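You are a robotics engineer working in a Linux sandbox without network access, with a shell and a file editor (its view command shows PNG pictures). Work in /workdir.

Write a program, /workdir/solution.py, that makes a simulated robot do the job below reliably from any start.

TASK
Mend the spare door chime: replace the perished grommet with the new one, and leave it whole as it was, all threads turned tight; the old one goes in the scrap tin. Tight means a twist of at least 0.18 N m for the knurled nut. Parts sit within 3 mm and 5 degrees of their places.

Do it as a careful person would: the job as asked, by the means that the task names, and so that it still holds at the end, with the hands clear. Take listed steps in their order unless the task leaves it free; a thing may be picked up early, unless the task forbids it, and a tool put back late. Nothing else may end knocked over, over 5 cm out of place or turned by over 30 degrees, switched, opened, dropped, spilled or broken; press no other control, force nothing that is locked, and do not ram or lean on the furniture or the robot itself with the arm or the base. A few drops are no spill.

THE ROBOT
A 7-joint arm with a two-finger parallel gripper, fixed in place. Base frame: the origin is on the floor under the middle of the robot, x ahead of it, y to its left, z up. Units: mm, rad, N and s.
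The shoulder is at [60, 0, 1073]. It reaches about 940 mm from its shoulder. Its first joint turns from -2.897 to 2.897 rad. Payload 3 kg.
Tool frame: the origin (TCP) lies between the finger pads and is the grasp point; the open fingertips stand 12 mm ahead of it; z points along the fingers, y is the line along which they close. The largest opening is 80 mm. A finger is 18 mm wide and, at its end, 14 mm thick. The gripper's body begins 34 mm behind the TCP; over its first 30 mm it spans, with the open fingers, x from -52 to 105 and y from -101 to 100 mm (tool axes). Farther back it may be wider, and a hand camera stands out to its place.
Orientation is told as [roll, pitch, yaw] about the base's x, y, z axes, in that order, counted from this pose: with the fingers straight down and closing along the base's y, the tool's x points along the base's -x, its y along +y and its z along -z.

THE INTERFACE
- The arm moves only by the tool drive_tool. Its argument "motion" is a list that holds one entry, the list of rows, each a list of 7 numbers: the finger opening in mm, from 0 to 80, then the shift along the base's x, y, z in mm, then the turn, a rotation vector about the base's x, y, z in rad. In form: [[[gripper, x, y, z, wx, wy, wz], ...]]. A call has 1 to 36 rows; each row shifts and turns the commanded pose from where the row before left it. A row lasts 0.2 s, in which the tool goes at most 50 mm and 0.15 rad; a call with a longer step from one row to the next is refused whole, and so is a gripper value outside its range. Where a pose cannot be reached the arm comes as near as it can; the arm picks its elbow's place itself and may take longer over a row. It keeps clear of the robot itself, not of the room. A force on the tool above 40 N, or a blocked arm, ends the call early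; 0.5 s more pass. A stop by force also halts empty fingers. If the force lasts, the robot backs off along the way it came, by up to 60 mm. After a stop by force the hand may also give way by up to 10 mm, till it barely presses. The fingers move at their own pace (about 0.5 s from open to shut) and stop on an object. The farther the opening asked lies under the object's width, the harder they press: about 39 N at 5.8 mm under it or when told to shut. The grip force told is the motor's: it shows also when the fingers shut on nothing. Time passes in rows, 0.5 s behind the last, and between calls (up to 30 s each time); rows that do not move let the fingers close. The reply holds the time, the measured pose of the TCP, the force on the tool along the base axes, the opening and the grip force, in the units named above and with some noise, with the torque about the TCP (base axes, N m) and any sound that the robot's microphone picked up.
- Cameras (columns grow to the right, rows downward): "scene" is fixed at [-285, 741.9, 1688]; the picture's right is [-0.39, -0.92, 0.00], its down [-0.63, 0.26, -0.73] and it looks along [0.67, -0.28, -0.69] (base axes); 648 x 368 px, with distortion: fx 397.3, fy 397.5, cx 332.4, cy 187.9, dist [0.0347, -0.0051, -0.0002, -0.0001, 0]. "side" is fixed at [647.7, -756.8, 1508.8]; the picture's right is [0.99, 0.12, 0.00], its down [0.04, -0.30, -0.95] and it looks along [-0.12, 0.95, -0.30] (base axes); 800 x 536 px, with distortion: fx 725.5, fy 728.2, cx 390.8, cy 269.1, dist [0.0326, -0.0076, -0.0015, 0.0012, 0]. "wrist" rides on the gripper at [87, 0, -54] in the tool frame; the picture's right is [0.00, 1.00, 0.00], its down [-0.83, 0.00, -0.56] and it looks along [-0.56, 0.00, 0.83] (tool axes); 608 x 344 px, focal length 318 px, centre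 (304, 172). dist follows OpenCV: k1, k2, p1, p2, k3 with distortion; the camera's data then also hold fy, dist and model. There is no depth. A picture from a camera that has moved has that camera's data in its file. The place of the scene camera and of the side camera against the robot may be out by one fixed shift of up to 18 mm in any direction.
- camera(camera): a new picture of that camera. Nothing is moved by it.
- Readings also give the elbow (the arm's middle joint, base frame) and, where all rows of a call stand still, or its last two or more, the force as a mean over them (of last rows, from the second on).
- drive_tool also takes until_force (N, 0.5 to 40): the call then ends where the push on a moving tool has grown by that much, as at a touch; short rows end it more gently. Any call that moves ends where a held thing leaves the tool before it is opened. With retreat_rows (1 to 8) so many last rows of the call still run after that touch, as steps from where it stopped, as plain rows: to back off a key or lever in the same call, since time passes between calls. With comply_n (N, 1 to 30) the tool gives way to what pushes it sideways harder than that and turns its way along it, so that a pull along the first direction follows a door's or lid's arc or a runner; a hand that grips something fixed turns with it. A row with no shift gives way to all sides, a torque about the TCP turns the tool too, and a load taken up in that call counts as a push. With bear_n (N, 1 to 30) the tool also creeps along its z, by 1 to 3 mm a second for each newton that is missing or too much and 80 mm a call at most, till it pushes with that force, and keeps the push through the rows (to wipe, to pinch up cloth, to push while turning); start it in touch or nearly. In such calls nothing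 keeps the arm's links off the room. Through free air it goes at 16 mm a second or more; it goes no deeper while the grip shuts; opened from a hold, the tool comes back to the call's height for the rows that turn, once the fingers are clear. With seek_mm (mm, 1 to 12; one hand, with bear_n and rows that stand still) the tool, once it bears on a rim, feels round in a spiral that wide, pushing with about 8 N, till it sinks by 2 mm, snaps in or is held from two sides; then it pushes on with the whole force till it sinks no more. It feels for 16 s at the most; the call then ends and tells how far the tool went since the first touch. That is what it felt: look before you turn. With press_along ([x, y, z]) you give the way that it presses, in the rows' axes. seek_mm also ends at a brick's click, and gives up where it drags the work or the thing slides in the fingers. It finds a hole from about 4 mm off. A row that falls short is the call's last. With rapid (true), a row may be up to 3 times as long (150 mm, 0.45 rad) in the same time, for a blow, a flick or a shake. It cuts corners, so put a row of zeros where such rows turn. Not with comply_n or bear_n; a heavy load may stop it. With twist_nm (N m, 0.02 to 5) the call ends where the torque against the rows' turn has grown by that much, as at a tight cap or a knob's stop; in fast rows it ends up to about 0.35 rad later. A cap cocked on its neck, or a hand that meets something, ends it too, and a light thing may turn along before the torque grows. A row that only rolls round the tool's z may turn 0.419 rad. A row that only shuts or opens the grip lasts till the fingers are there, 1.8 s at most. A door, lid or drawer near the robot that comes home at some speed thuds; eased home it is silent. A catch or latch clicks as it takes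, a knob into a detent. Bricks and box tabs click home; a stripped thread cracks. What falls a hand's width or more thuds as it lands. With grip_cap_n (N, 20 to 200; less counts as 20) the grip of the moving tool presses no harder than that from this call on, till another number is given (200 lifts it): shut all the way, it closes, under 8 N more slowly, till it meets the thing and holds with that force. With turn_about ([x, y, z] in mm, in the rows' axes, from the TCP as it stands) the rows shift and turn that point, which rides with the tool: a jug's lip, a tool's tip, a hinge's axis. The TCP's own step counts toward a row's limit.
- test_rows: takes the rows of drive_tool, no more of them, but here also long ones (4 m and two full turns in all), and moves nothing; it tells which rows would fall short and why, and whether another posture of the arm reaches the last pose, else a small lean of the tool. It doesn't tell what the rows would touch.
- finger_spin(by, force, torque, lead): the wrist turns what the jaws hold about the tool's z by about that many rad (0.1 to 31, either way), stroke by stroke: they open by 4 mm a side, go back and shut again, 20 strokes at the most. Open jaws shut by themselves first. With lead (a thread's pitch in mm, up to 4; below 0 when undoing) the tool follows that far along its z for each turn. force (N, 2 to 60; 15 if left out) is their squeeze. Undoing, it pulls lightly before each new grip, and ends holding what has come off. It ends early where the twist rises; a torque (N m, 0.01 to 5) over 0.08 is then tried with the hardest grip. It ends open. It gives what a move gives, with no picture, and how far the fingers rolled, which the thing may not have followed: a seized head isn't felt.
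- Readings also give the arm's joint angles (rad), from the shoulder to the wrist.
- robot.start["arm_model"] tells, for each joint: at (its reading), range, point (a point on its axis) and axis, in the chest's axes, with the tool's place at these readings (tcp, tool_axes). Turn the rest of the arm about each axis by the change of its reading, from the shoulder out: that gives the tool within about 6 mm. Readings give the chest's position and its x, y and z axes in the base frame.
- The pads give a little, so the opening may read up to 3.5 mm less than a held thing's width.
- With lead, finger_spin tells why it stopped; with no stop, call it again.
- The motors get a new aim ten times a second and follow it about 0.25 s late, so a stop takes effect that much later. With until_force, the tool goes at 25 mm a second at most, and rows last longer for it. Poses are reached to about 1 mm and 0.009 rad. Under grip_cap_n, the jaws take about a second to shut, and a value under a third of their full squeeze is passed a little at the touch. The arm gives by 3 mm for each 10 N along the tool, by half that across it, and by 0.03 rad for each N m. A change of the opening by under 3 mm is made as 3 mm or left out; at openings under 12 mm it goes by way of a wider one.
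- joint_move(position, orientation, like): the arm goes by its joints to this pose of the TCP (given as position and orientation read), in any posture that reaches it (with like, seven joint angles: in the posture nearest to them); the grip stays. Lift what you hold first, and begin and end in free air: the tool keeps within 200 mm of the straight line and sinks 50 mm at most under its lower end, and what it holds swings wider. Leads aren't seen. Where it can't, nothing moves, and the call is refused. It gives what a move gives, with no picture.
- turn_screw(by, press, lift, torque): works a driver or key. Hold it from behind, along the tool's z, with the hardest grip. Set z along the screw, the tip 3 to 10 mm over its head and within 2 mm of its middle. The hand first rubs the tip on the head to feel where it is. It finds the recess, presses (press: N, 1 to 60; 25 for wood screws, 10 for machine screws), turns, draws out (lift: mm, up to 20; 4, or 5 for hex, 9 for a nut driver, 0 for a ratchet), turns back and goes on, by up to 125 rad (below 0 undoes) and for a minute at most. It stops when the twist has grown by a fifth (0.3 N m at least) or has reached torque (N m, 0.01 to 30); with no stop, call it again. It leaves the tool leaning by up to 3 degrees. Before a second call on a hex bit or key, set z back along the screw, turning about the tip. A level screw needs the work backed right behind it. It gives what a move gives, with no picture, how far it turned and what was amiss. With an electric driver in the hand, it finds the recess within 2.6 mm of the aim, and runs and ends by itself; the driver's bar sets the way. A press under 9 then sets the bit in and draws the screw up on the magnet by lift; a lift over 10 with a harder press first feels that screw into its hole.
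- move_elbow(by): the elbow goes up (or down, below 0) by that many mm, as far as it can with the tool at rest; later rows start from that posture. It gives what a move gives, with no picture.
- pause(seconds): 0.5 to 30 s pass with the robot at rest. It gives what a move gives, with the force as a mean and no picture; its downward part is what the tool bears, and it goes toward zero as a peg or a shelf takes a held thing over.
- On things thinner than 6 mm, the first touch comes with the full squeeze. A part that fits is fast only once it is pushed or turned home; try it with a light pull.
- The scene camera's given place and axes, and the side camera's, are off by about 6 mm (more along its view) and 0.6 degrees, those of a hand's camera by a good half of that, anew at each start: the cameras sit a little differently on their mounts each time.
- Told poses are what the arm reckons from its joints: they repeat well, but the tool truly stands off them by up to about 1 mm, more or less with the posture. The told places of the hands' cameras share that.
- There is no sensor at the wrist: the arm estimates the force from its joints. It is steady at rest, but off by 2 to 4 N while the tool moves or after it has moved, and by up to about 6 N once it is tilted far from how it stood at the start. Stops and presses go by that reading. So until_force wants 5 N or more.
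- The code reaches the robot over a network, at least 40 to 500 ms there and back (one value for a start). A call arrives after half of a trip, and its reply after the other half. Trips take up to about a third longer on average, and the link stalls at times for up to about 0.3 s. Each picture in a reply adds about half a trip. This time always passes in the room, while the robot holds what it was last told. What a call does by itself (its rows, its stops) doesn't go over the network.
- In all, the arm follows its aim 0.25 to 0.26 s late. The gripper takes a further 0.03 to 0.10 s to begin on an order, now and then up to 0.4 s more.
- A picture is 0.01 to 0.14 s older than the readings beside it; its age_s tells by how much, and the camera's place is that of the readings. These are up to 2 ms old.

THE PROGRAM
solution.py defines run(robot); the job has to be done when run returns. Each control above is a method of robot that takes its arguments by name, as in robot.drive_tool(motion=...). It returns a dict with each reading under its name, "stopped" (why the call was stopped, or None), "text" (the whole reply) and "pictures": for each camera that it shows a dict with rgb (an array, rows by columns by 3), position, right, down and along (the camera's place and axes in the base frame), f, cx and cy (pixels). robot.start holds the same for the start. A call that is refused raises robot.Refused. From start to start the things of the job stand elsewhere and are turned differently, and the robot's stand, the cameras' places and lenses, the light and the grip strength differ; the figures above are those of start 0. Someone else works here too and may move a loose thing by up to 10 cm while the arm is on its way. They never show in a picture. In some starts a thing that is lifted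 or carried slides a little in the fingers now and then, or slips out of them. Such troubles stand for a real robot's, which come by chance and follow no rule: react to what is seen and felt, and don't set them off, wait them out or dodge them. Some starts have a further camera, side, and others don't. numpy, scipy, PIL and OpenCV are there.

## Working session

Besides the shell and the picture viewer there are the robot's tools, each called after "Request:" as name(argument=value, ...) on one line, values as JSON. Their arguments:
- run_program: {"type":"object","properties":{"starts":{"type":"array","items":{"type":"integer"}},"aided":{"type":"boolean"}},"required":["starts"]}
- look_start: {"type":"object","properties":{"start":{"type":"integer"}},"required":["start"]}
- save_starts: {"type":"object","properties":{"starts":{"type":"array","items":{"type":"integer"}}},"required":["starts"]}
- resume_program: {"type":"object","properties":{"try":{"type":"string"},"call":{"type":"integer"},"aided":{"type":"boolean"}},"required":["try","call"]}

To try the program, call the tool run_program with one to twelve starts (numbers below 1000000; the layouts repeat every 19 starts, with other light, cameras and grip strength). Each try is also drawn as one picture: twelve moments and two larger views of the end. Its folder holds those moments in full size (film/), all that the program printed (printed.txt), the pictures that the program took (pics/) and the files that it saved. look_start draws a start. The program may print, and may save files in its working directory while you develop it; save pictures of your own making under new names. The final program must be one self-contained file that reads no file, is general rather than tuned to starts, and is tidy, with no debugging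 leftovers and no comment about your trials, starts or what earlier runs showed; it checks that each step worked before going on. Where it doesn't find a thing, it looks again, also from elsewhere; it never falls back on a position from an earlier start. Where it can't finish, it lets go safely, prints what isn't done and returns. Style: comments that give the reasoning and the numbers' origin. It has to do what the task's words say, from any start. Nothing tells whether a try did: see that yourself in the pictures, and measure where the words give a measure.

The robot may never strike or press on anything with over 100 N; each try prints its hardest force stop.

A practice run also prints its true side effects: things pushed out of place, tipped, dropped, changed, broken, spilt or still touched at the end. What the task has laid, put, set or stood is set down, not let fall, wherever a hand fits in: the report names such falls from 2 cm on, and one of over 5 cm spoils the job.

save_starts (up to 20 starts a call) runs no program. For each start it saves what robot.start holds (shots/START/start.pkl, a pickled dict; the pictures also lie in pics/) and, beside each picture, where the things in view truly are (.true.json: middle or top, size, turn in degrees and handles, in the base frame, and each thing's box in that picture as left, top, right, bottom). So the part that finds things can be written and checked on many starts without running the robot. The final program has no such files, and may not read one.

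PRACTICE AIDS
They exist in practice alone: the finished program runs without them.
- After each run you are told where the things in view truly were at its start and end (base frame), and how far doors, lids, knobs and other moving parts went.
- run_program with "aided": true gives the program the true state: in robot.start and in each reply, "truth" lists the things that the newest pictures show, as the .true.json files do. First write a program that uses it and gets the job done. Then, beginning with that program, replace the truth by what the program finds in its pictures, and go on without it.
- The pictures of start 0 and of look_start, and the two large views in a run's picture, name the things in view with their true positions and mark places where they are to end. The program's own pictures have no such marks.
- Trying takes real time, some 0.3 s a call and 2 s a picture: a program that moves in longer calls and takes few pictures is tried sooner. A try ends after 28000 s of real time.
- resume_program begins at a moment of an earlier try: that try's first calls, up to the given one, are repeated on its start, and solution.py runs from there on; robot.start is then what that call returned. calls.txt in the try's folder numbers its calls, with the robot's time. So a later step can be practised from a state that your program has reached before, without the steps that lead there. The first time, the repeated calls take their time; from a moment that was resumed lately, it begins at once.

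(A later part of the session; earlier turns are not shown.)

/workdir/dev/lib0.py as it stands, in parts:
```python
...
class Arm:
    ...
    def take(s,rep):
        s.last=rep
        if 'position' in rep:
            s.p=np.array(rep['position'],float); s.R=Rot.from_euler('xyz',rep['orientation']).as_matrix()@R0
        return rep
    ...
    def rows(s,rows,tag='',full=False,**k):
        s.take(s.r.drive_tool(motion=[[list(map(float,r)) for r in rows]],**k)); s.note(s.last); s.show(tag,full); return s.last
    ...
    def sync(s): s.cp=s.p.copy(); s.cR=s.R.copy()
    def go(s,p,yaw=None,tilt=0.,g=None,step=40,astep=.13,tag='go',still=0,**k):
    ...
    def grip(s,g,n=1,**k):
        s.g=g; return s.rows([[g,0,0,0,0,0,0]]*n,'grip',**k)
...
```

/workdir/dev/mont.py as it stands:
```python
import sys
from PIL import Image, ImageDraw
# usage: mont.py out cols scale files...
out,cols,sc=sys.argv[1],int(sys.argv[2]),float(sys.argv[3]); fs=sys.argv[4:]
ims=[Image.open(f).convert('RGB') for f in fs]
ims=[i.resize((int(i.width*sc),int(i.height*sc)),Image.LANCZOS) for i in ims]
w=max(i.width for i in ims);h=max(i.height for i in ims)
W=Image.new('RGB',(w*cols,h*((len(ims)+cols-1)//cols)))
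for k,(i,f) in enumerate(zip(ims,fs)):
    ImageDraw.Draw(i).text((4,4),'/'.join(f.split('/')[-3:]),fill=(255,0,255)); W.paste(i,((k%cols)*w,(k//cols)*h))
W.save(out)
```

View /workdir/start0/pics/000_scene.png

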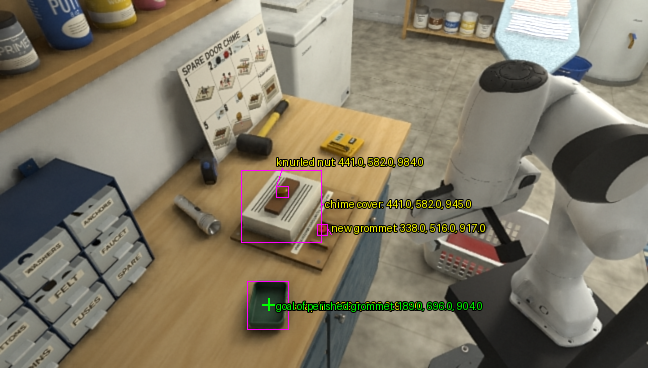

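```bash
cd /workdir; ls runs/008_start0; python3 dev/mont.py /tmp/a.png 3 0.9 runs/008_start0/{f1,f2,f3,f4,f5-46,f6-46,f546,f646,g1,g2,g3,g4}.png; tail -60 runs/008_start0/printed.txt | cut -c1-400; tail -20 runs/008_start0/calls.txt | cut -c1-200
```

```text
calls.txt
f1.pkl
f1.png
f2.pkl
f2.png
f3.pkl
f3.png
f4.pkl
f4.png
f5-46.pkl
f5-46.png
f546.pkl
f546.png
f6-46.pkl
f6-46.png
f646.pkl
f646.png
film
film.png
g1.pkl
g1.png
g2.pkl
g2.png
g3.pkl
g3.png
g4.pkl
g4.png
g5.pkl
g5.png
pics
printed.txt
solution.py
ft_force: [0.2, 1.1, -1.7]
mean force: [0.22, 1.14, -1.67]
wrist_torque: [-0.18, 0.19, -0.05]
width: 39.4
finger_force: 0.1
joint angles: [0.709, 0.552, 0.356, 1.525, -0.204, 1.107, 0.349]
elbow: [217.0, 173.1, 1301.0]
chest position: [0.0, 0.0, 1073.1]
chest axes: [[1.0, 0.0, 0.0], [0.0, 1.0, 0.0], [0.0, 0.0, 1.0]]
fingers rolled: 12.601
strokes: 6
   TRUE knurled nut [441.0, 582.0, 987.0] 141.0 0
spin t 586.6 p [439.7, 582.5, 988.8] o [0.009, 0.009, 0.712] F [0.1, 0.9, 0.4] T [-0.24, -0.15, -0.13] w 40.3 ff 0.0 stop  []
clock: 586.6
position: [439.7, 582.5, 988.8]
orientation: [0.009, 0.009, 0.712]
ft_force: [0.1, 0.9, 0.4]
mean force: [0.02, 0.83, 0.35]
wrist_torque: [-0.24, -0.15, -0.13]
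width: 40.3
finger_force: 0.0
joint angles: [0.737, 0.552, 0.316, 1.527, -0.173, 1.098, 0.379]
elbow: [215.0, 175.0, 1301.0]
chest position: [0.0, 0.0, 1073.1]
chest axes: [[1.0, 0.0, 0.0], [0.0, 1.0, 0.0], [0.0, 0.0, 1.0]]
fingers rolled: 12.601
strokes: 6
   TRUE knurled nut [441.0, 582.0, 985.0] 141.0 0
spin t 643.8 p [438.6, 581.5, 988.8] o [0.012, 0.024, 0.679] F [-0.5, -0.2, -0.7] T [0.02, -0.08, -0.04] w 60.2 ff 0.1 stop  []
clock: 643.8
position: [438.6, 581.5, 988.8]
orientation: [0.012, 0.024, 0.679]
ft_force: [-0.5, -0.2, -0.7]
mean force: [-0.61, 0.04, -1.16]
wrist_torque: [0.02, -0.08, -0.04]
width: 60.2
finger_force: 0.1
joint angles: [0.749, 0.552, 0.3, 1.52, -0.152, 1.112, 0.398]
elbow: [213.8, 176.0, 1301.1]
chest position: [0.0, 0.0, 1073.1]
chest axes: [[1.0, 0.0, 0.0], [0.0, 1.0, 0.0], [0.0, 0.0, 1.0]]
fingers rolled: 12.601
strokes: 5
   TRUE knurled nut [441.0, 582.0, 983.0] 144.0 0
spin t 710.0 p [439.5, 582.4, 988.8] o [0.012, 0.026, 0.653] F [-0.4, 0.2, -1.8] T [-0.14, -0.13, -0.06] w 59.5 ff 0.1 stop  []
clock: 710.0
position: [439.5, 582.4, 988.8]
orientation: [0.012, 0.026, 0.653]
ft_force: [-0.4, 0.2, -1.8]
mean force: [-0.4, 0.26, -1.82]
wrist_torque: [-0.14, -0.13, -0.06]
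width: 59.5
finger_force: 0.1
joint angles: [0.754, 0.557, 0.295, 1.511, -0.148, 1.117, 0.422]
elbow: [214.0, 178.1, 1299.1]
chest position: [0.0, 0.0, 1073.1]
chest axes: [[1.0, 0.0, 0.0], [0.0, 1.0, 0.0], [0.0, 0.0, 1.0]]
fingers rolled: 12.601
strokes: 5
   TRUE knurled nut [441.0, 582.0, 983.0] 132.0 0
256 475.9 s drive_tool
257 478.6 s drive_tool
258 478.8 s camera
259 480.3 s drive_tool
260 481.2 s drive_tool
261 482.9 s drive_tool
262 483.7 s drive_tool
263 484.6 s drive_tool
264 486.7 s drive_tool
265 486.9 s camera
266 487.2 s camera
267 536.3 s finger_spin
268 536.5 s camera
269 586.6 s finger_spin
270 586.8 s camera
271 643.8 s finger_spin
272 644.0 s camera
273 710.0 s finger_spin
274 710.2 s camera
275 710.5 s camera
```

View /tmp/a.png

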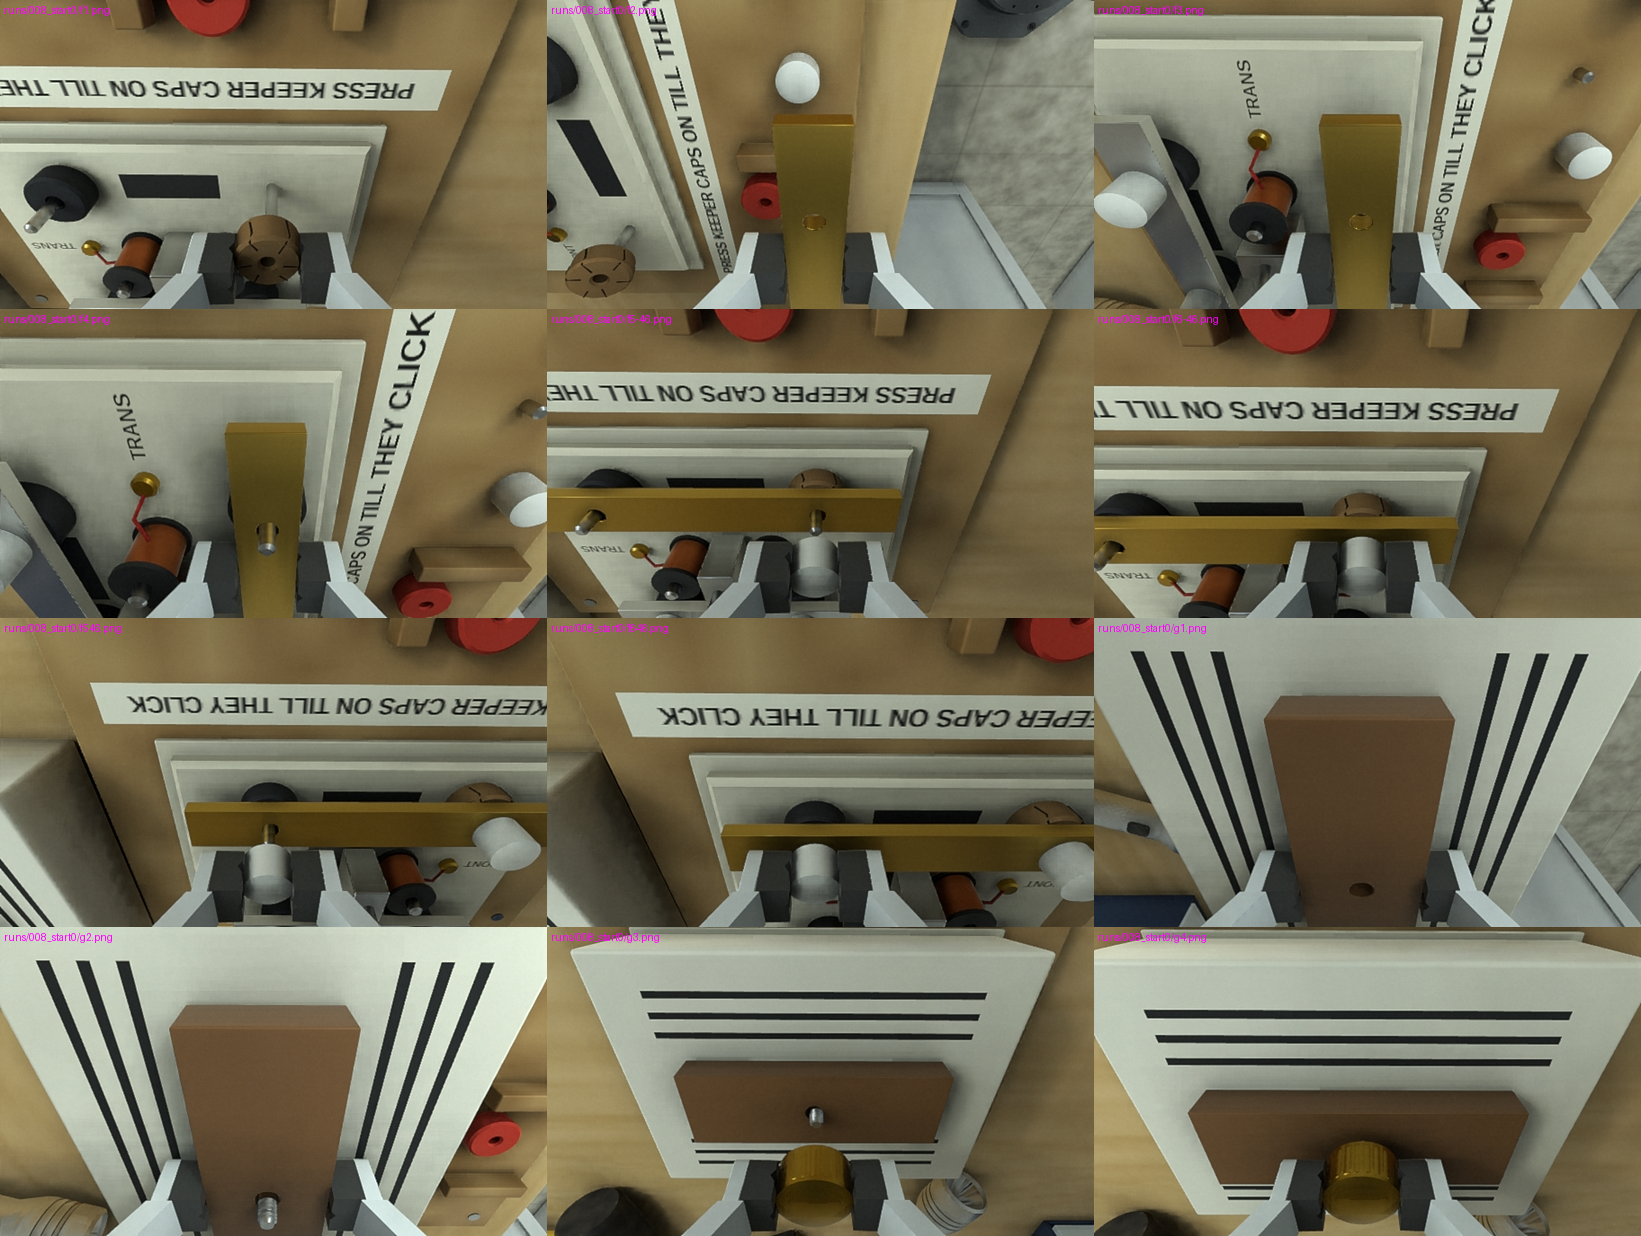

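```bash
cd /workdir/dev; cat > e7.py <<'EOF'
def run(robot):
    A=Arm(robot); A.g=40
    def tr(*names):
        for t in A.r.camera(camera='wrist')['truth']:
            if t['name'] in names: print('   TRUE',t['name'],t['centre'],t['yaw'],t['tilt'])
    a=np.radians(-44.87); yaw=a+np.pi/2
    A.take(robot.pause(seconds=.5)); A.sync()
    A.go([439.6,582.4,1000],yaw); A.go([439.6,582.4,989.5],step=3); tr('knurled nut')
    A.grip(0,3)
    for i in range(10):
        A.rows([[0,0,0,0,0,0,-.015]]+[[0,0,0,0,0,0,0]]*2,'cw'); 
    tr('knurled nut')
    for i in range(4):
        A.rows([[0,0,0,0,0,0,-.1]]+[[0,0,0,0,0,0,0]]*2,'CW'); tr('knurled nut')
    A.grip(40,3); A.grip(0,3)
    for i in range(10):
        A.rows([[0,0,0,0,0,0,.015]]+[[0,0,0,0,0,0,0]]*2,'ccw'); 
    tr('knurled nut')
    for i in range(4):
        A.rows([[0,0,0,0,0,0,.1]]+[[0,0,0,0,0,0,0]]*2,'CCW'); tr('knurled nut')
    for i in range(10):
        A.rows([[0,0,0,0,0,0,-.1]]+[[0,0,0,0,0,0,0]]*2,'CW'); tr('knurled nut')
    A.grip(40,3)
EOF
cat lib0.py e7.py > ../solution.py; grep -A3 '"knurled nut"' ../shots/0/pics/*scene*.true.json | head; python3 -c "
import json,glob
for s in range(19):
    for t in json.load(open(glob.glob(f'../shots/{s}/pics/*scene*.true.json')[0])):
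        if t['name']=='knurled nut': print(s,t['centre'],t['yaw'],end='; ')
"
```

```text
{"time_s": 0.0, "things": [{"name": "new grommet", "centre": [338.0, 516.0, 917.0], "size": [26.0, 26.0, 11.0], "yaw": 113.0, "tilt": 0, "foot_top_z": [912.0, 923.0], "box": [317, 224, 327, 235]}, {"name": "chime cover", "centre": [441.0, 582.0, 945.0], "size": [184.0, 134.0, 60.0], "yaw": -45.0, "tilt": 0, "foot_top_z": [915.0, 975.0], "box": [241, 170, 321, 242]}, {"name": "knurled nut", "centre": [441.0, 582.0, 984.0], "size": [26.0, 26.0, 17.0], "yaw": -45.0, "tilt": 0, "foot_top_z": [975.0, 992.0], "box": [276, 186, 288, 197]}, {"name": "chime scrap", "top": [189.0, 696.0, 904.0], "size": [94.0, 69.0], "yaw": -24.0}, {"name": "scrap tin", "centre": [189.0, 696.0, 914.0], "size": [100.0, 75.0, 28.0], "yaw": -24.0, "tilt": 0, "foot_top_z": [900.0, 928.0], "box": [247, 281, 288, 329]}]}Traceback (most recent call last):
  File "<string>", line 5, in <module>
    if t['name']=='knurled nut': print(s,t['centre'],t['yaw'],end='; ')
       ~^^^^^^^^
TypeError: string indices must be integers, not 'str'
```

Request:
resume_program(try="008_start0", call=273, aided=true)

```text
start 0: the program ran to its end; ended at 735 s after 66 calls; force stops 0; side effects: none; picture: runs/009_start0/film.png
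truly, at the start (base frame, mm): new grommet middle [338.0, 516.0, 917.0], turned 113.0 degrees; chime cover middle [441.0, 582.0, 945.0], turned -45.0 degrees; knurled nut middle [441.0, 582.0, 984.0], turned -45.0 degrees; chime scrap top [189.0, 696.0, 904.0], turned -24.0 degrees; scrap tin middle [189.0, 696.0, 914.0], turned -24.0 degrees
truly, at the end (base frame, mm): new grommet middle [338.0, 516.0, 917.0], turned 113.0 degrees; grommet middle [444.0, 520.0, 928.0], turned -45.0 degrees; grommet middle [497.0, 585.0, 928.0], turned -45.0 degrees; long tone bar middle [410.0, 553.0, 936.0], turned -45.0 degrees; short tone bar middle [470.0, 612.0, 936.0], turned -45.0 degrees; chime cover middle [441.0, 583.0, 945.0], turned 135.0 degrees; keeper cap middle [378.0, 585.0, 946.0], turned -45.0 degrees; keeper cap middle [443.0, 520.0, 946.0], turned -45.0 degrees; keeper cap middle [443.0, 639.0, 946.0], turned -45.0 degrees; keeper cap middle [497.0, 585.0, 946.0], turned -45.0 degrees; knurled nut middle [441.0, 582.0, 983.0], turned 119.0 degrees; perished grommet middle [378.0, 585.0, 928.0], turned -49.0 degrees; chime scrap top [189.0, 696.0, 904.0], turned -24.0 degrees; torch middle [515.0, 798.0, 922.0], turned -155.0 degrees; tape measure middle [663.0, 734.0, 933.0], turned 165.0 degrees; scrap tin middle [189.0, 696.0, 914.0], turned -24.0 degrees
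truly, parts that move: workbench left top drawer slides from 0 (shut) to 370 (open) mm: 0 at the start, 0 to 0 on the way, 0 at the end; battery tester spring contact slides from 0 (shut) to 6 (open) mm: -0 at the start, -0 to -0 on the way, -0 at the end; workbench right drawer slides from 0 (shut) to 370 (open) mm: 0 at the start, 0 to 0 on the way, 0 at the end; battery tester button slides from 0 (shut) to 2 (open) mm: -0 at the start, -0 to -0 on the way, -0 at the end
 -0.02] w 25.3 ff 38.6 stop  []
   TRUE knurled nut [441.0, 582.0, 983.0] 124.0 0
CCW t 714.7 p [439.7, 582.7, 988.7] o [0.002, -0.002, 0.585] F [0.6, -1.3, -1.3] T [0.11, -0.04, 0.04] w 25.3 ff 38.6 stop  []
   TRUE knurled nut [441.0, 582.0, 983.0] 129.0 0
CCW t 716.3 p [439.7, 582.7, 988.7] o [0.002, -0.001, 0.691] F [0.5, 0.3, -1.0] T [0.08, 0.07, 0.06] w 25.3 ff 39.1 stop  []
   TRUE knurled nut [441.0, 582.0, 983.0] 136.0 0
CCW t 717.9 p [439.7, 582.7, 988.7] o [0.002, -0.002, 0.789] F [0.4, -0.3, -0.3] T [-0.2, -0.01, 0.03] w 25.3 ff 39.0 stop  []
   TRUE knurled nut [441.0, 582.0, 984.0] 141.0 0
CW t 719.4 p [439.7, 582.7, 988.7] o [0.0, -0.002, 0.691] F [0.2, -1.1, -0.9] T [0.07, -0.21, 0.04] w 25.3 ff 38.9 stop  []
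   TRUE knurled nut [441.0, 582.0, 983.0] 136.0 0
CW t 721.0 p [439.7, 582.7, 988.7] o [0.0, -0.003, 0.59] F [0.5, 0.6, -1.4] T [-0.03, -0.04, -0.09] w 25.3 ff 39.2 stop  []
   TRUE knurled nut [441.0, 582.0, 983.0] 130.0 0
CW t 722.6 p [439.8, 582.6, 988.7] o [0.0, -0.003, 0.492] F [0.6, 1.3, -0.7] T [-0.13, 0.14, 0.24] w 25.3 ff 39.0 stop  []
   TRUE knurled nut [441.0, 582.0, 983.0] 126.0 0
CW t 724.2 p [439.7, 582.6, 988.6] o [0.002, -0.003, 0.391] F [0.2, 0.0, -1.1] T [0.04, -0.02, 0.05] w 25.0 ff 39.4 stop  []
   TRUE knurled nut [441.0, 582.0, 983.0] 124.0 0
CW t 725.7 p [439.8, 582.6, 988.6] o [0.002, -0.004, 0.295] F [-0.3, -0.5, -0.3] T [-0.07, -0.01, -0.03] w 25.0 ff 38.6 stop  []
   TRUE knurled nut [441.0, 582.0, 983.0] 122.0 0
CW t 727.2 p [439.7, 582.5, 988.6] o [0.002, -0.003, 0.197] F [-0.1, -0.6, -0.5] T [0.05, -0.03, 0.39] w 25.0 ff 39.5 stop  []
   TRUE knurled nut [441.0, 582.0, 983.0] 121.0 0
CW t 728.8 p [439.8, 582.5, 988.6] o [0.001, -0.004, 0.098] F [0.2, 0.4, -0.6] T [-0.14, -0.05, 0.46] w 25.0 ff 38.7 stop  []
   TRUE knurled nut [441.0, 582.0, 983.0] 120.0 0
CW t 730.3 p [439.7, 582.5, 988.5] o [0.002, -0.002, -0.005] F [-1.3, -1.8, 1.6] T [-0.24, -0.08, 0.21] w 25.3 ff 38.9 stop  []
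   TRUE knurled nut [441.0, 582.0, 983.0] 119.0 0
CW t 731.9 p [439.8, 582.4, 988.5] o [0.002, -0.002, -0.109] F [-0.4, -0.8, 1.5] T [-0.38, 0.01, 0.09] w 25.3 ff 39.2 stop  []
   TRUE knurled nut [441.0, 582.0, 983.0] 119.0 0
CW t 733.5 p [439.8, 582.4, 988.5] o [0.002, -0.002, -0.209] F [-0.9, -0.7, -0.7] T [0.19, -0.24, 0.01] w 25.3 ff 39.0 stop  []
   TRUE knurled nut [441.0, 582.0, 983.0] 119.0 0
grip t 735.1 p [439.8, 582.4, 988.5] o [0.002, -0.002, -0.211] F [-0.6, 0.1, -0.7] T [0.0, -0.21, -0.06] w 40.3 ff 0.2 stop  []
```

```bash
cd /workdir; cut -c1-170 runs/009_start0/printed.txt
```

```text
go t 673.0 p [439.8, 582.6, 999.0] o [0.002, -0.004, 0.791] F [-0.5, 0.6, -1.9] T [-0.17, -0.08, -0.03] w 39.7 ff 0.0 stop  []
    err [ 0.2  0.2 -1. ] [ 0.0042 -0.0014  0.0033]
go t 674.5 p [439.9, 582.6, 988.7] o [0.002, -0.004, 0.789] F [-1.2, 0.6, -0.2] T [-0.18, -0.19, 0.04] w 39.7 ff 0.1 stop  []
    err [ 0.3  0.2 -0.8] [ 0.0042 -0.0014  0.0013]
   TRUE knurled nut [441.0, 582.0, 983.0] 118.0 0
grip t 676.4 p [439.7, 582.7, 988.8] o [0.002, -0.004, 0.789] F [-1.6, 1.3, -0.2] T [-0.28, -0.17, -0.12] w 25.0 ff 39.1 stop  []
cw t 677.6 p [439.7, 582.7, 988.8] o [0.001, -0.003, 0.778] F [-1.0, 0.6, -0.4] T [-0.19, -0.19, 0.26] w 25.0 ff 39.4 stop  []
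cw t 678.9 p [439.7, 582.7, 988.8] o [0.002, -0.003, 0.766] F [-0.8, 0.1, -0.1] T [-0.13, -0.15, 0.34] w 25.0 ff 38.9 stop  []
cw t 680.2 p [439.7, 582.7, 988.8] o [0.002, -0.004, 0.754] F [-1.2, -0.1, -0.1] T [-0.02, -0.04, 0.25] w 25.0 ff 39.0 stop  []
cw t 681.5 p [439.7, 582.7, 988.8] o [0.002, -0.004, 0.735] F [-1.6, -0.1, 0.2] T [-0.18, -0.13, 0.34] w 25.0 ff 38.8 stop  []
cw t 682.8 p [439.7, 582.7, 988.8] o [0.0, -0.004, 0.723] F [-1.5, -0.4, -0.1] T [-0.05, -0.15, 0.4] w 25.0 ff 39.0 stop  []
cw t 684.1 p [439.7, 582.7, 988.8] o [0.0, -0.004, 0.707] F [-1.7, -0.4, 0.4] T [-0.26, -0.2, 0.41] w 25.0 ff 38.4 stop  []
cw t 685.4 p [439.6, 582.6, 988.8] o [0.0, -0.004, 0.689] F [-1.3, 0.0, 0.0] T [-0.01, -0.06, 0.35] w 25.0 ff 38.5 stop  []
cw t 686.7 p [439.6, 582.6, 988.8] o [0.0, -0.003, 0.677] F [-1.5, 0.4, 0.2] T [-0.11, -0.19, 0.34] w 25.0 ff 39.3 stop  []
cw t 688.0 p [439.6, 582.6, 988.8] o [0.0, -0.003, 0.661] F [-1.8, 0.4, 0.3] T [-0.21, -0.26, 0.37] w 25.0 ff 39.0 stop  []
cw t 689.3 p [439.6, 582.6, 988.8] o [0.0, -0.003, 0.649] F [-1.7, -0.1, 0.7] T [-0.24, -0.28, 0.2] w 25.3 ff 39.5 stop  []
   TRUE knurled nut [441.0, 582.0, 983.0] 117.0 0
CW t 690.8 p [439.6, 582.6, 988.8] o [0.0, -0.003, 0.548] F [-1.8, 0.3, 0.6] T [0.04, -0.32, 0.39] w 25.3 ff 38.5 stop  []
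   TRUE knurled nut [441.0, 582.0, 983.0] 117.0 0
CW t 692.4 p [439.6, 582.5, 988.7] o [0.002, -0.004, 0.442] F [-0.2, -0.1, -0.1] T [-0.09, -0.08, 0.28] w 25.3 ff 39.0 stop  []
   TRUE knurled nut [441.0, 582.0, 983.0] 117.0 0
CW t 693.9 p [439.6, 582.5, 988.7] o [0.002, -0.003, 0.342] F [-0.7, -0.2, 0.4] T [0.18, -0.07, 0.07] w 25.3 ff 38.7 stop  []
   TRUE knurled nut [441.0, 582.0, 983.0] 117.0 0
CW t 695.5 p [439.6, 582.5, 988.7] o [0.002, -0.003, 0.241] F [-0.1, 2.1, -0.2] T [-0.53, -0.09, 0.22] w 25.0 ff 39.0 stop  []
   TRUE knurled nut [441.0, 582.0, 983.0] 117.0 0
grip t 697.2 p [439.6, 582.5, 988.7] o [0.002, -0.003, 0.241] F [-0.1, 1.8, -0.6] T [-0.3, -0.03, 0.09] w 40.0 ff 0.1 stop  []
grip t 698.7 p [439.6, 582.5, 988.7] o [0.002, -0.003, 0.241] F [-0.2, 1.4, -0.5] T [-0.05, 0.01, 0.09] w 25.0 ff 39.1 stop  []
ccw t 700.0 p [439.6, 582.5, 988.7] o [0.002, -0.003, 0.246] F [-0.6, 1.4, 0.0] T [-0.35, -0.06, -0.16] w 25.0 ff 39.3 stop  []
ccw t 701.3 p [439.7, 582.5, 988.7] o [0.002, -0.004, 0.26] F [-0.3, 1.5, -0.3] T [-0.12, 0.01, -0.16] w 25.0 ff 39.2 stop  []
ccw t 702.6 p [439.7, 582.5, 988.7] o [0.002, -0.004, 0.274] F [-0.4, 1.5, 0.4] T [-0.34, -0.17, -0.17] w 25.0 ff 39.2 stop  []
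ccw t 703.9 p [439.8, 582.6, 988.7] o [0.002, -0.004, 0.292] F [-0.5, 1.2, -0.6] T [-0.02, 0.07, -0.23] w 25.0 ff 39.0 stop  []
ccw t 705.2 p [439.8, 582.6, 988.7] o [0.002, -0.003, 0.305] F [-0.2, 1.0, -0.8] T [0.22, 0.14, -0.11] w 25.0 ff 38.8 stop  []
ccw t 706.4 p [439.8, 582.6, 988.7] o [0.002, -0.003, 0.321] F [-0.7, 0.4, 0.0] T [-0.22, -0.01, -0.33] w 25.3 ff 39.0 stop  []
ccw t 707.7 p [439.8, 582.6, 988.6] o [0.002, -0.004, 0.333] F [-0.4, 0.7, -0.6] T [-0.17, -0.11, -0.33] w 25.3 ff 39.3 stop  []
ccw t 709.0 p [439.8, 582.6, 988.6] o [0.001, -0.002, 0.349] F [0.0, 0.9, -1.1] T [-0.02, -0.04, -0.1] w 25.3 ff 38.8 stop  []
ccw t 710.3 p [439.8, 582.6, 988.6] o [0.002, -0.002, 0.365] F [0.3, 0.2, -0.9] T [0.05, 0.06, -0.12] w 25.3 ff 38.8 stop  []
ccw t 711.6 p [439.8, 582.6, 988.6] o [0.002, -0.001, 0.38] F [0.5, 0.5, -0.7] T [-0.07, 0.03, -0.16] w 25.3 ff 39.6 stop  []
   TRUE knurled nut [441.0, 582.0, 983.0] 118.0 0
CCW t 713.2 p [439.8, 582.6, 988.7] o [0.002, -0.002, 0.482] F [0.1, 0.7, -1.1] T [-0.02, 0.11, -0.02] w 25.3 ff 38.6 stop  []
   TRUE knurled nut [441.0, 582.0, 983.0] 124.0 0
CCW t 714.7 p [439.7, 582.7, 988.7] o [0.002, -0.002, 0.585] F [0.6, -1.3, -1.3] T [0.11, -0.04, 0.04] w 25.3 ff 38.6 stop  []
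   TRUE knurled nut [441.0, 582.0, 983.0] 129.0 0
CCW t 716.3 p [439.7, 582.7, 988.7] o [0.002, -0.001, 0.691] F [0.5, 0.3, -1.0] T [0.08, 0.07, 0.06] w 25.3 ff 39.1 stop  []
   TRUE knurled nut [441.0, 582.0, 983.0] 136.0 0
CCW t 717.9 p [439.7, 582.7, 988.7] o [0.002, -0.002, 0.789] F [0.4, -0.3, -0.3] T [-0.2, -0.01, 0.03] w 25.3 ff 39.0 stop  []
   TRUE knurled nut [441.0, 582.0, 984.0] 141.0 0
CW t 719.4 p [439.7, 582.7, 988.7] o [0.0, -0.002, 0.691] F [0.2, -1.1, -0.9] T [0.07, -0.21, 0.04] w 25.3 ff 38.9 stop  []
   TRUE knurled nut [441.0, 582.0, 983.0] 136.0 0
CW t 721.0 p [439.7, 582.7, 988.7] o [0.0, -0.003, 0.59] F [0.5, 0.6, -1.4] T [-0.03, -0.04, -0.09] w 25.3 ff 39.2 stop  []
   TRUE knurled nut [441.0, 582.0, 983.0] 130.0 0
CW t 722.6 p [439.8, 582.6, 988.7] o [0.0, -0.003, 0.492] F [0.6, 1.3, -0.7] T [-0.13, 0.14, 0.24] w 25.3 ff 39.0 stop  []
   TRUE knurled nut [441.0, 582.0, 983.0] 126.0 0
CW t 724.2 p [439.7, 582.6, 988.6] o [0.002, -0.003, 0.391] F [0.2, 0.0, -1.1] T [0.04, -0.02, 0.05] w 25.0 ff 39.4 stop  []
   TRUE knurled nut [441.0, 582.0, 983.0] 124.0 0
CW t 725.7 p [439.8, 582.6, 988.6] o [0.002, -0.004, 0.295] F [-0.3, -0.5, -0.3] T [-0.07, -0.01, -0.03] w 25.0 ff 38.6 stop  []
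   TRUE knurled nut [441.0, 582.0, 983.0] 122.0 0
CW t 727.2 p [439.7, 582.5, 988.6] o [0.002, -0.003, 0.197] F [-0.1, -0.6, -0.5] T [0.05, -0.03, 0.39] w 25.0 ff 39.5 stop  []
   TRUE knurled nut [441.0, 582.0, 983.0] 121.0 0
CW t 728.8 p [439.8, 582.5, 988.6] o [0.001, -0.004, 0.098] F [0.2, 0.4, -0.6] T [-0.14, -0.05, 0.46] w 25.0 ff 38.7 stop  []
   TRUE knurled nut [441.0, 582.0, 983.0] 120.0 0
CW t 730.3 p [439.7, 582.5, 988.5] o [0.002, -0.002, -0.005] F [-1.3, -1.8, 1.6] T [-0.24, -0.08, 0.21] w 25.3 ff 38.9 stop  []
   TRUE knurled nut [441.0, 582.0, 983.0] 119.0 0
CW t 731.9 p [439.8, 582.4, 988.5] o [0.002, -0.002, -0.109] F [-0.4, -0.8, 1.5] T [-0.38, 0.01, 0.09] w 25.3 ff 39.2 stop  []
   TRUE knurled nut [441.0, 582.0, 983.0] 119.0 0
CW t 733.5 p [439.8, 582.4, 988.5] o [0.002, -0.002, -0.209] F [-0.9, -0.7, -0.7] T [0.19, -0.24, 0.01] w 25.3 ff 39.0 stop  []
   TRUE knurled nut [441.0, 582.0, 983.0] 119.0 0
grip t 735.1 p [439.8, 582.4, 988.5] o [0.002, -0.002, -0.211] F [-0.6, 0.1, -0.7] T [0.0, -0.21, -0.06] w 40.3 ff 0.2 stop  []
```

```bash
cd /workdir; df -h . | tail -1; ls runs/008_start0/pics | head -6; du -sh runs; cat runs/008_start0/pics/$(ls runs/008_start0/pics | grep json | head -1); echo; python3 - <<'EOF'
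import pickle,numpy as np
for s in range(19):
    d=pickle.load(open(f'shots/{s}/start.pkl','rb'))
    w=d['pictures']['wrist']
    print(s,d['position'],d['orientation'],d['joint angles'][0],d['joint angles'][6],d['chest position'],list(d['pictures']),w['rgb'].shape,w['f'],w['cx'],w['cy'],'dist' in w)
print(d.keys(), w.keys())
EOF
```

```text
/dev/vda        252G  1.6G   80G   2% /
185_wrist.json
185_wrist.png
189_wrist.json
189_wrist.png
196_wrist.json
196_wrist.png
151M	runs
{"position": [317.9, 522.1, 1019.0], "right": [-0.7155, 0.6986, -0.0065], "down": [0.5756, 0.5947, 0.5613], "along": [0.396, 0.3979, -0.8275], "f": 318.5, "cx": 304.0, "cy": 172.0, "age_s": 0.098}
0 [34.0, 391.9, 1178.8] [0.0, -0.002, 0.004] 1.103 1.414 [0.0, 0.0, 1073.1] ['scene', 'wrist', 'side'] (344, 608, 3) 318.5 304.0 172.0 False
1 [217.0, 492.7, 1240.8] [0.0, 0.0, -0.002] 1.253 1.264 [-0.0, 0.1, 1073.0] ['scene', 'wrist', 'side'] (344, 608, 3) 318.5 304.0 172.0 False
2 [38.2, 513.6, 1232.7] [0.0, 0.0, 0.0] 0.738 1.494 [-0.1, 0.1, 1073.1] ['scene', 'wrist', 'side'] (344, 608, 3) 318.5 304.0 172.0 False
3 [33.9, 472.0, 1264.4] [0.0, 0.0, 0.0] 0.876 1.463 [-0.0, 0.0, 1073.0] ['scene', 'wrist', 'side'] (344, 608, 3) 318.5 304.0 172.0 False
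4 [125.3, 458.5, 1266.3] [0.0, 0.0, 0.0] 1.33 1.408 [-0.0, 0.1, 1073.0] ['scene', 'wrist', 'side'] (344, 608, 3) 318.5 304.0 172.0 False
5 [145.4, 463.2, 1285.7] [0.0, 0.0, 0.0] 1.347 1.381 [-0.1, -0.0, 1072.9] ['scene', 'wrist', 'side'] (344, 608, 3) 318.5 304.0 172.0 False
6 [502.4, 57.1, 1246.5] [0.0, 0.0, 0.0] 0.063 0.112 [0.0, 0.0, 1073.2] ['scene', 'wrist', 'side'] (344, 608, 3) 318.5 304.0 172.0 False
7 [429.4, -46.6, 1269.7] [0.0, 0.0, 0.0] -0.03 -0.089 [-0.2, 0.1, 1073.1] ['scene', 'wrist', 'side'] (344, 608, 3) 318.5 304.0 172.0 False
8 [145.9, 483.1, 1249.5] [0.0, 0.0, 0.0] 1.361 1.389 [-0.0, -0.2, 1073.0] ['scene', 'wrist', 'side'] (344, 608, 3) 318.5 304.0 172.0 False
9 [231.7, 337.4, 1239.5] [0.0, 0.0, 0.0] 1.044 1.079 [-0.1, -0.2, 1073.1] ['scene', 'wrist', 'side'] (344, 608, 3) 318.5 304.0 172.0 False
10 [443.2, 191.7, 1209.6] [0.0, 0.0, 0.0] 0.408 0.447 [-0.1, 0.1, 1072.9] ['scene', 'wrist', 'side'] (344, 608, 3) 318.5 304.0 172.0 False
11 [127.4, 489.0, 1243.7] [0.0, 0.0, 0.002] 1.328 1.417 [0.2, 0.2, 1072.9] ['scene', 'wrist', 'side'] (344, 608, 3) 318.5 304.0 172.0 False
12 [269.9, 324.1, 1222.2] [0.0, 0.0, 0.0] 0.922 0.967 [-0.0, 0.2, 1073.1] ['scene', 'wrist', 'side'] (344, 608, 3) 318.5 304.0 172.0 False
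13 [389.9, 281.4, 1193.9] [0.0, -0.002, 0.0] 0.668 0.695 [-0.0, 0.0, 1073.1] ['scene', 'wrist', 'side'] (344, 608, 3) 318.5 304.0 172.0 False
14 [10.5, 444.5, 1200.2] [0.0, 0.0, 0.0] 0.735 1.368 [-0.1, -0.2, 1072.9] ['scene', 'wrist', 'side'] (344, 608, 3) 318.5 304.0 172.0 False
15 [81.1, 388.3, 1206.3] [-0.002, 0.0, -0.002] 1.183 1.386 [0.2, -0.1, 1073.0] ['scene', 'wrist', 'side'] (344, 608, 3) 318.5 304.0 172.0 False
16 [308.4, 288.8, 1240.8] [0.0, 0.0, 0.0] 0.75 0.819 [0.0, 0.0, 1073.0] ['scene', 'wrist', 'side'] (344, 608, 3) 318.5 304.0 172.0 False
17 [66.1, 493.5, 1240.5] [-0.002, 0.002, -0.002] 1.04 1.475 [-0.1, -0.1, 1073.0] ['scene', 'wrist', 'side'] (344, 608, 3) 318.5 304.0 172.0 False
18 [425.6, 148.3, 1271.0] [0.0, 0.0, 0.0] 0.298 0.354 [0.1, -0.1, 1073.2] ['scene', 'wrist', 'side'] (344, 608, 3) 318.5 304.0 172.0 False
dict_keys(['stopped', 'text', 'clock', 'position', 'orientation', 'ft_force', 'wrist_torque', 'width', 'finger_force', 'joint angles', 'elbow', 'chest position', 'chest axes', 'pictures', 'arm_model']) dict_keys(['position', 'right', 'down', 'along', 'f', 'cx', 'cy', 'age_s', 'rgb'])
```

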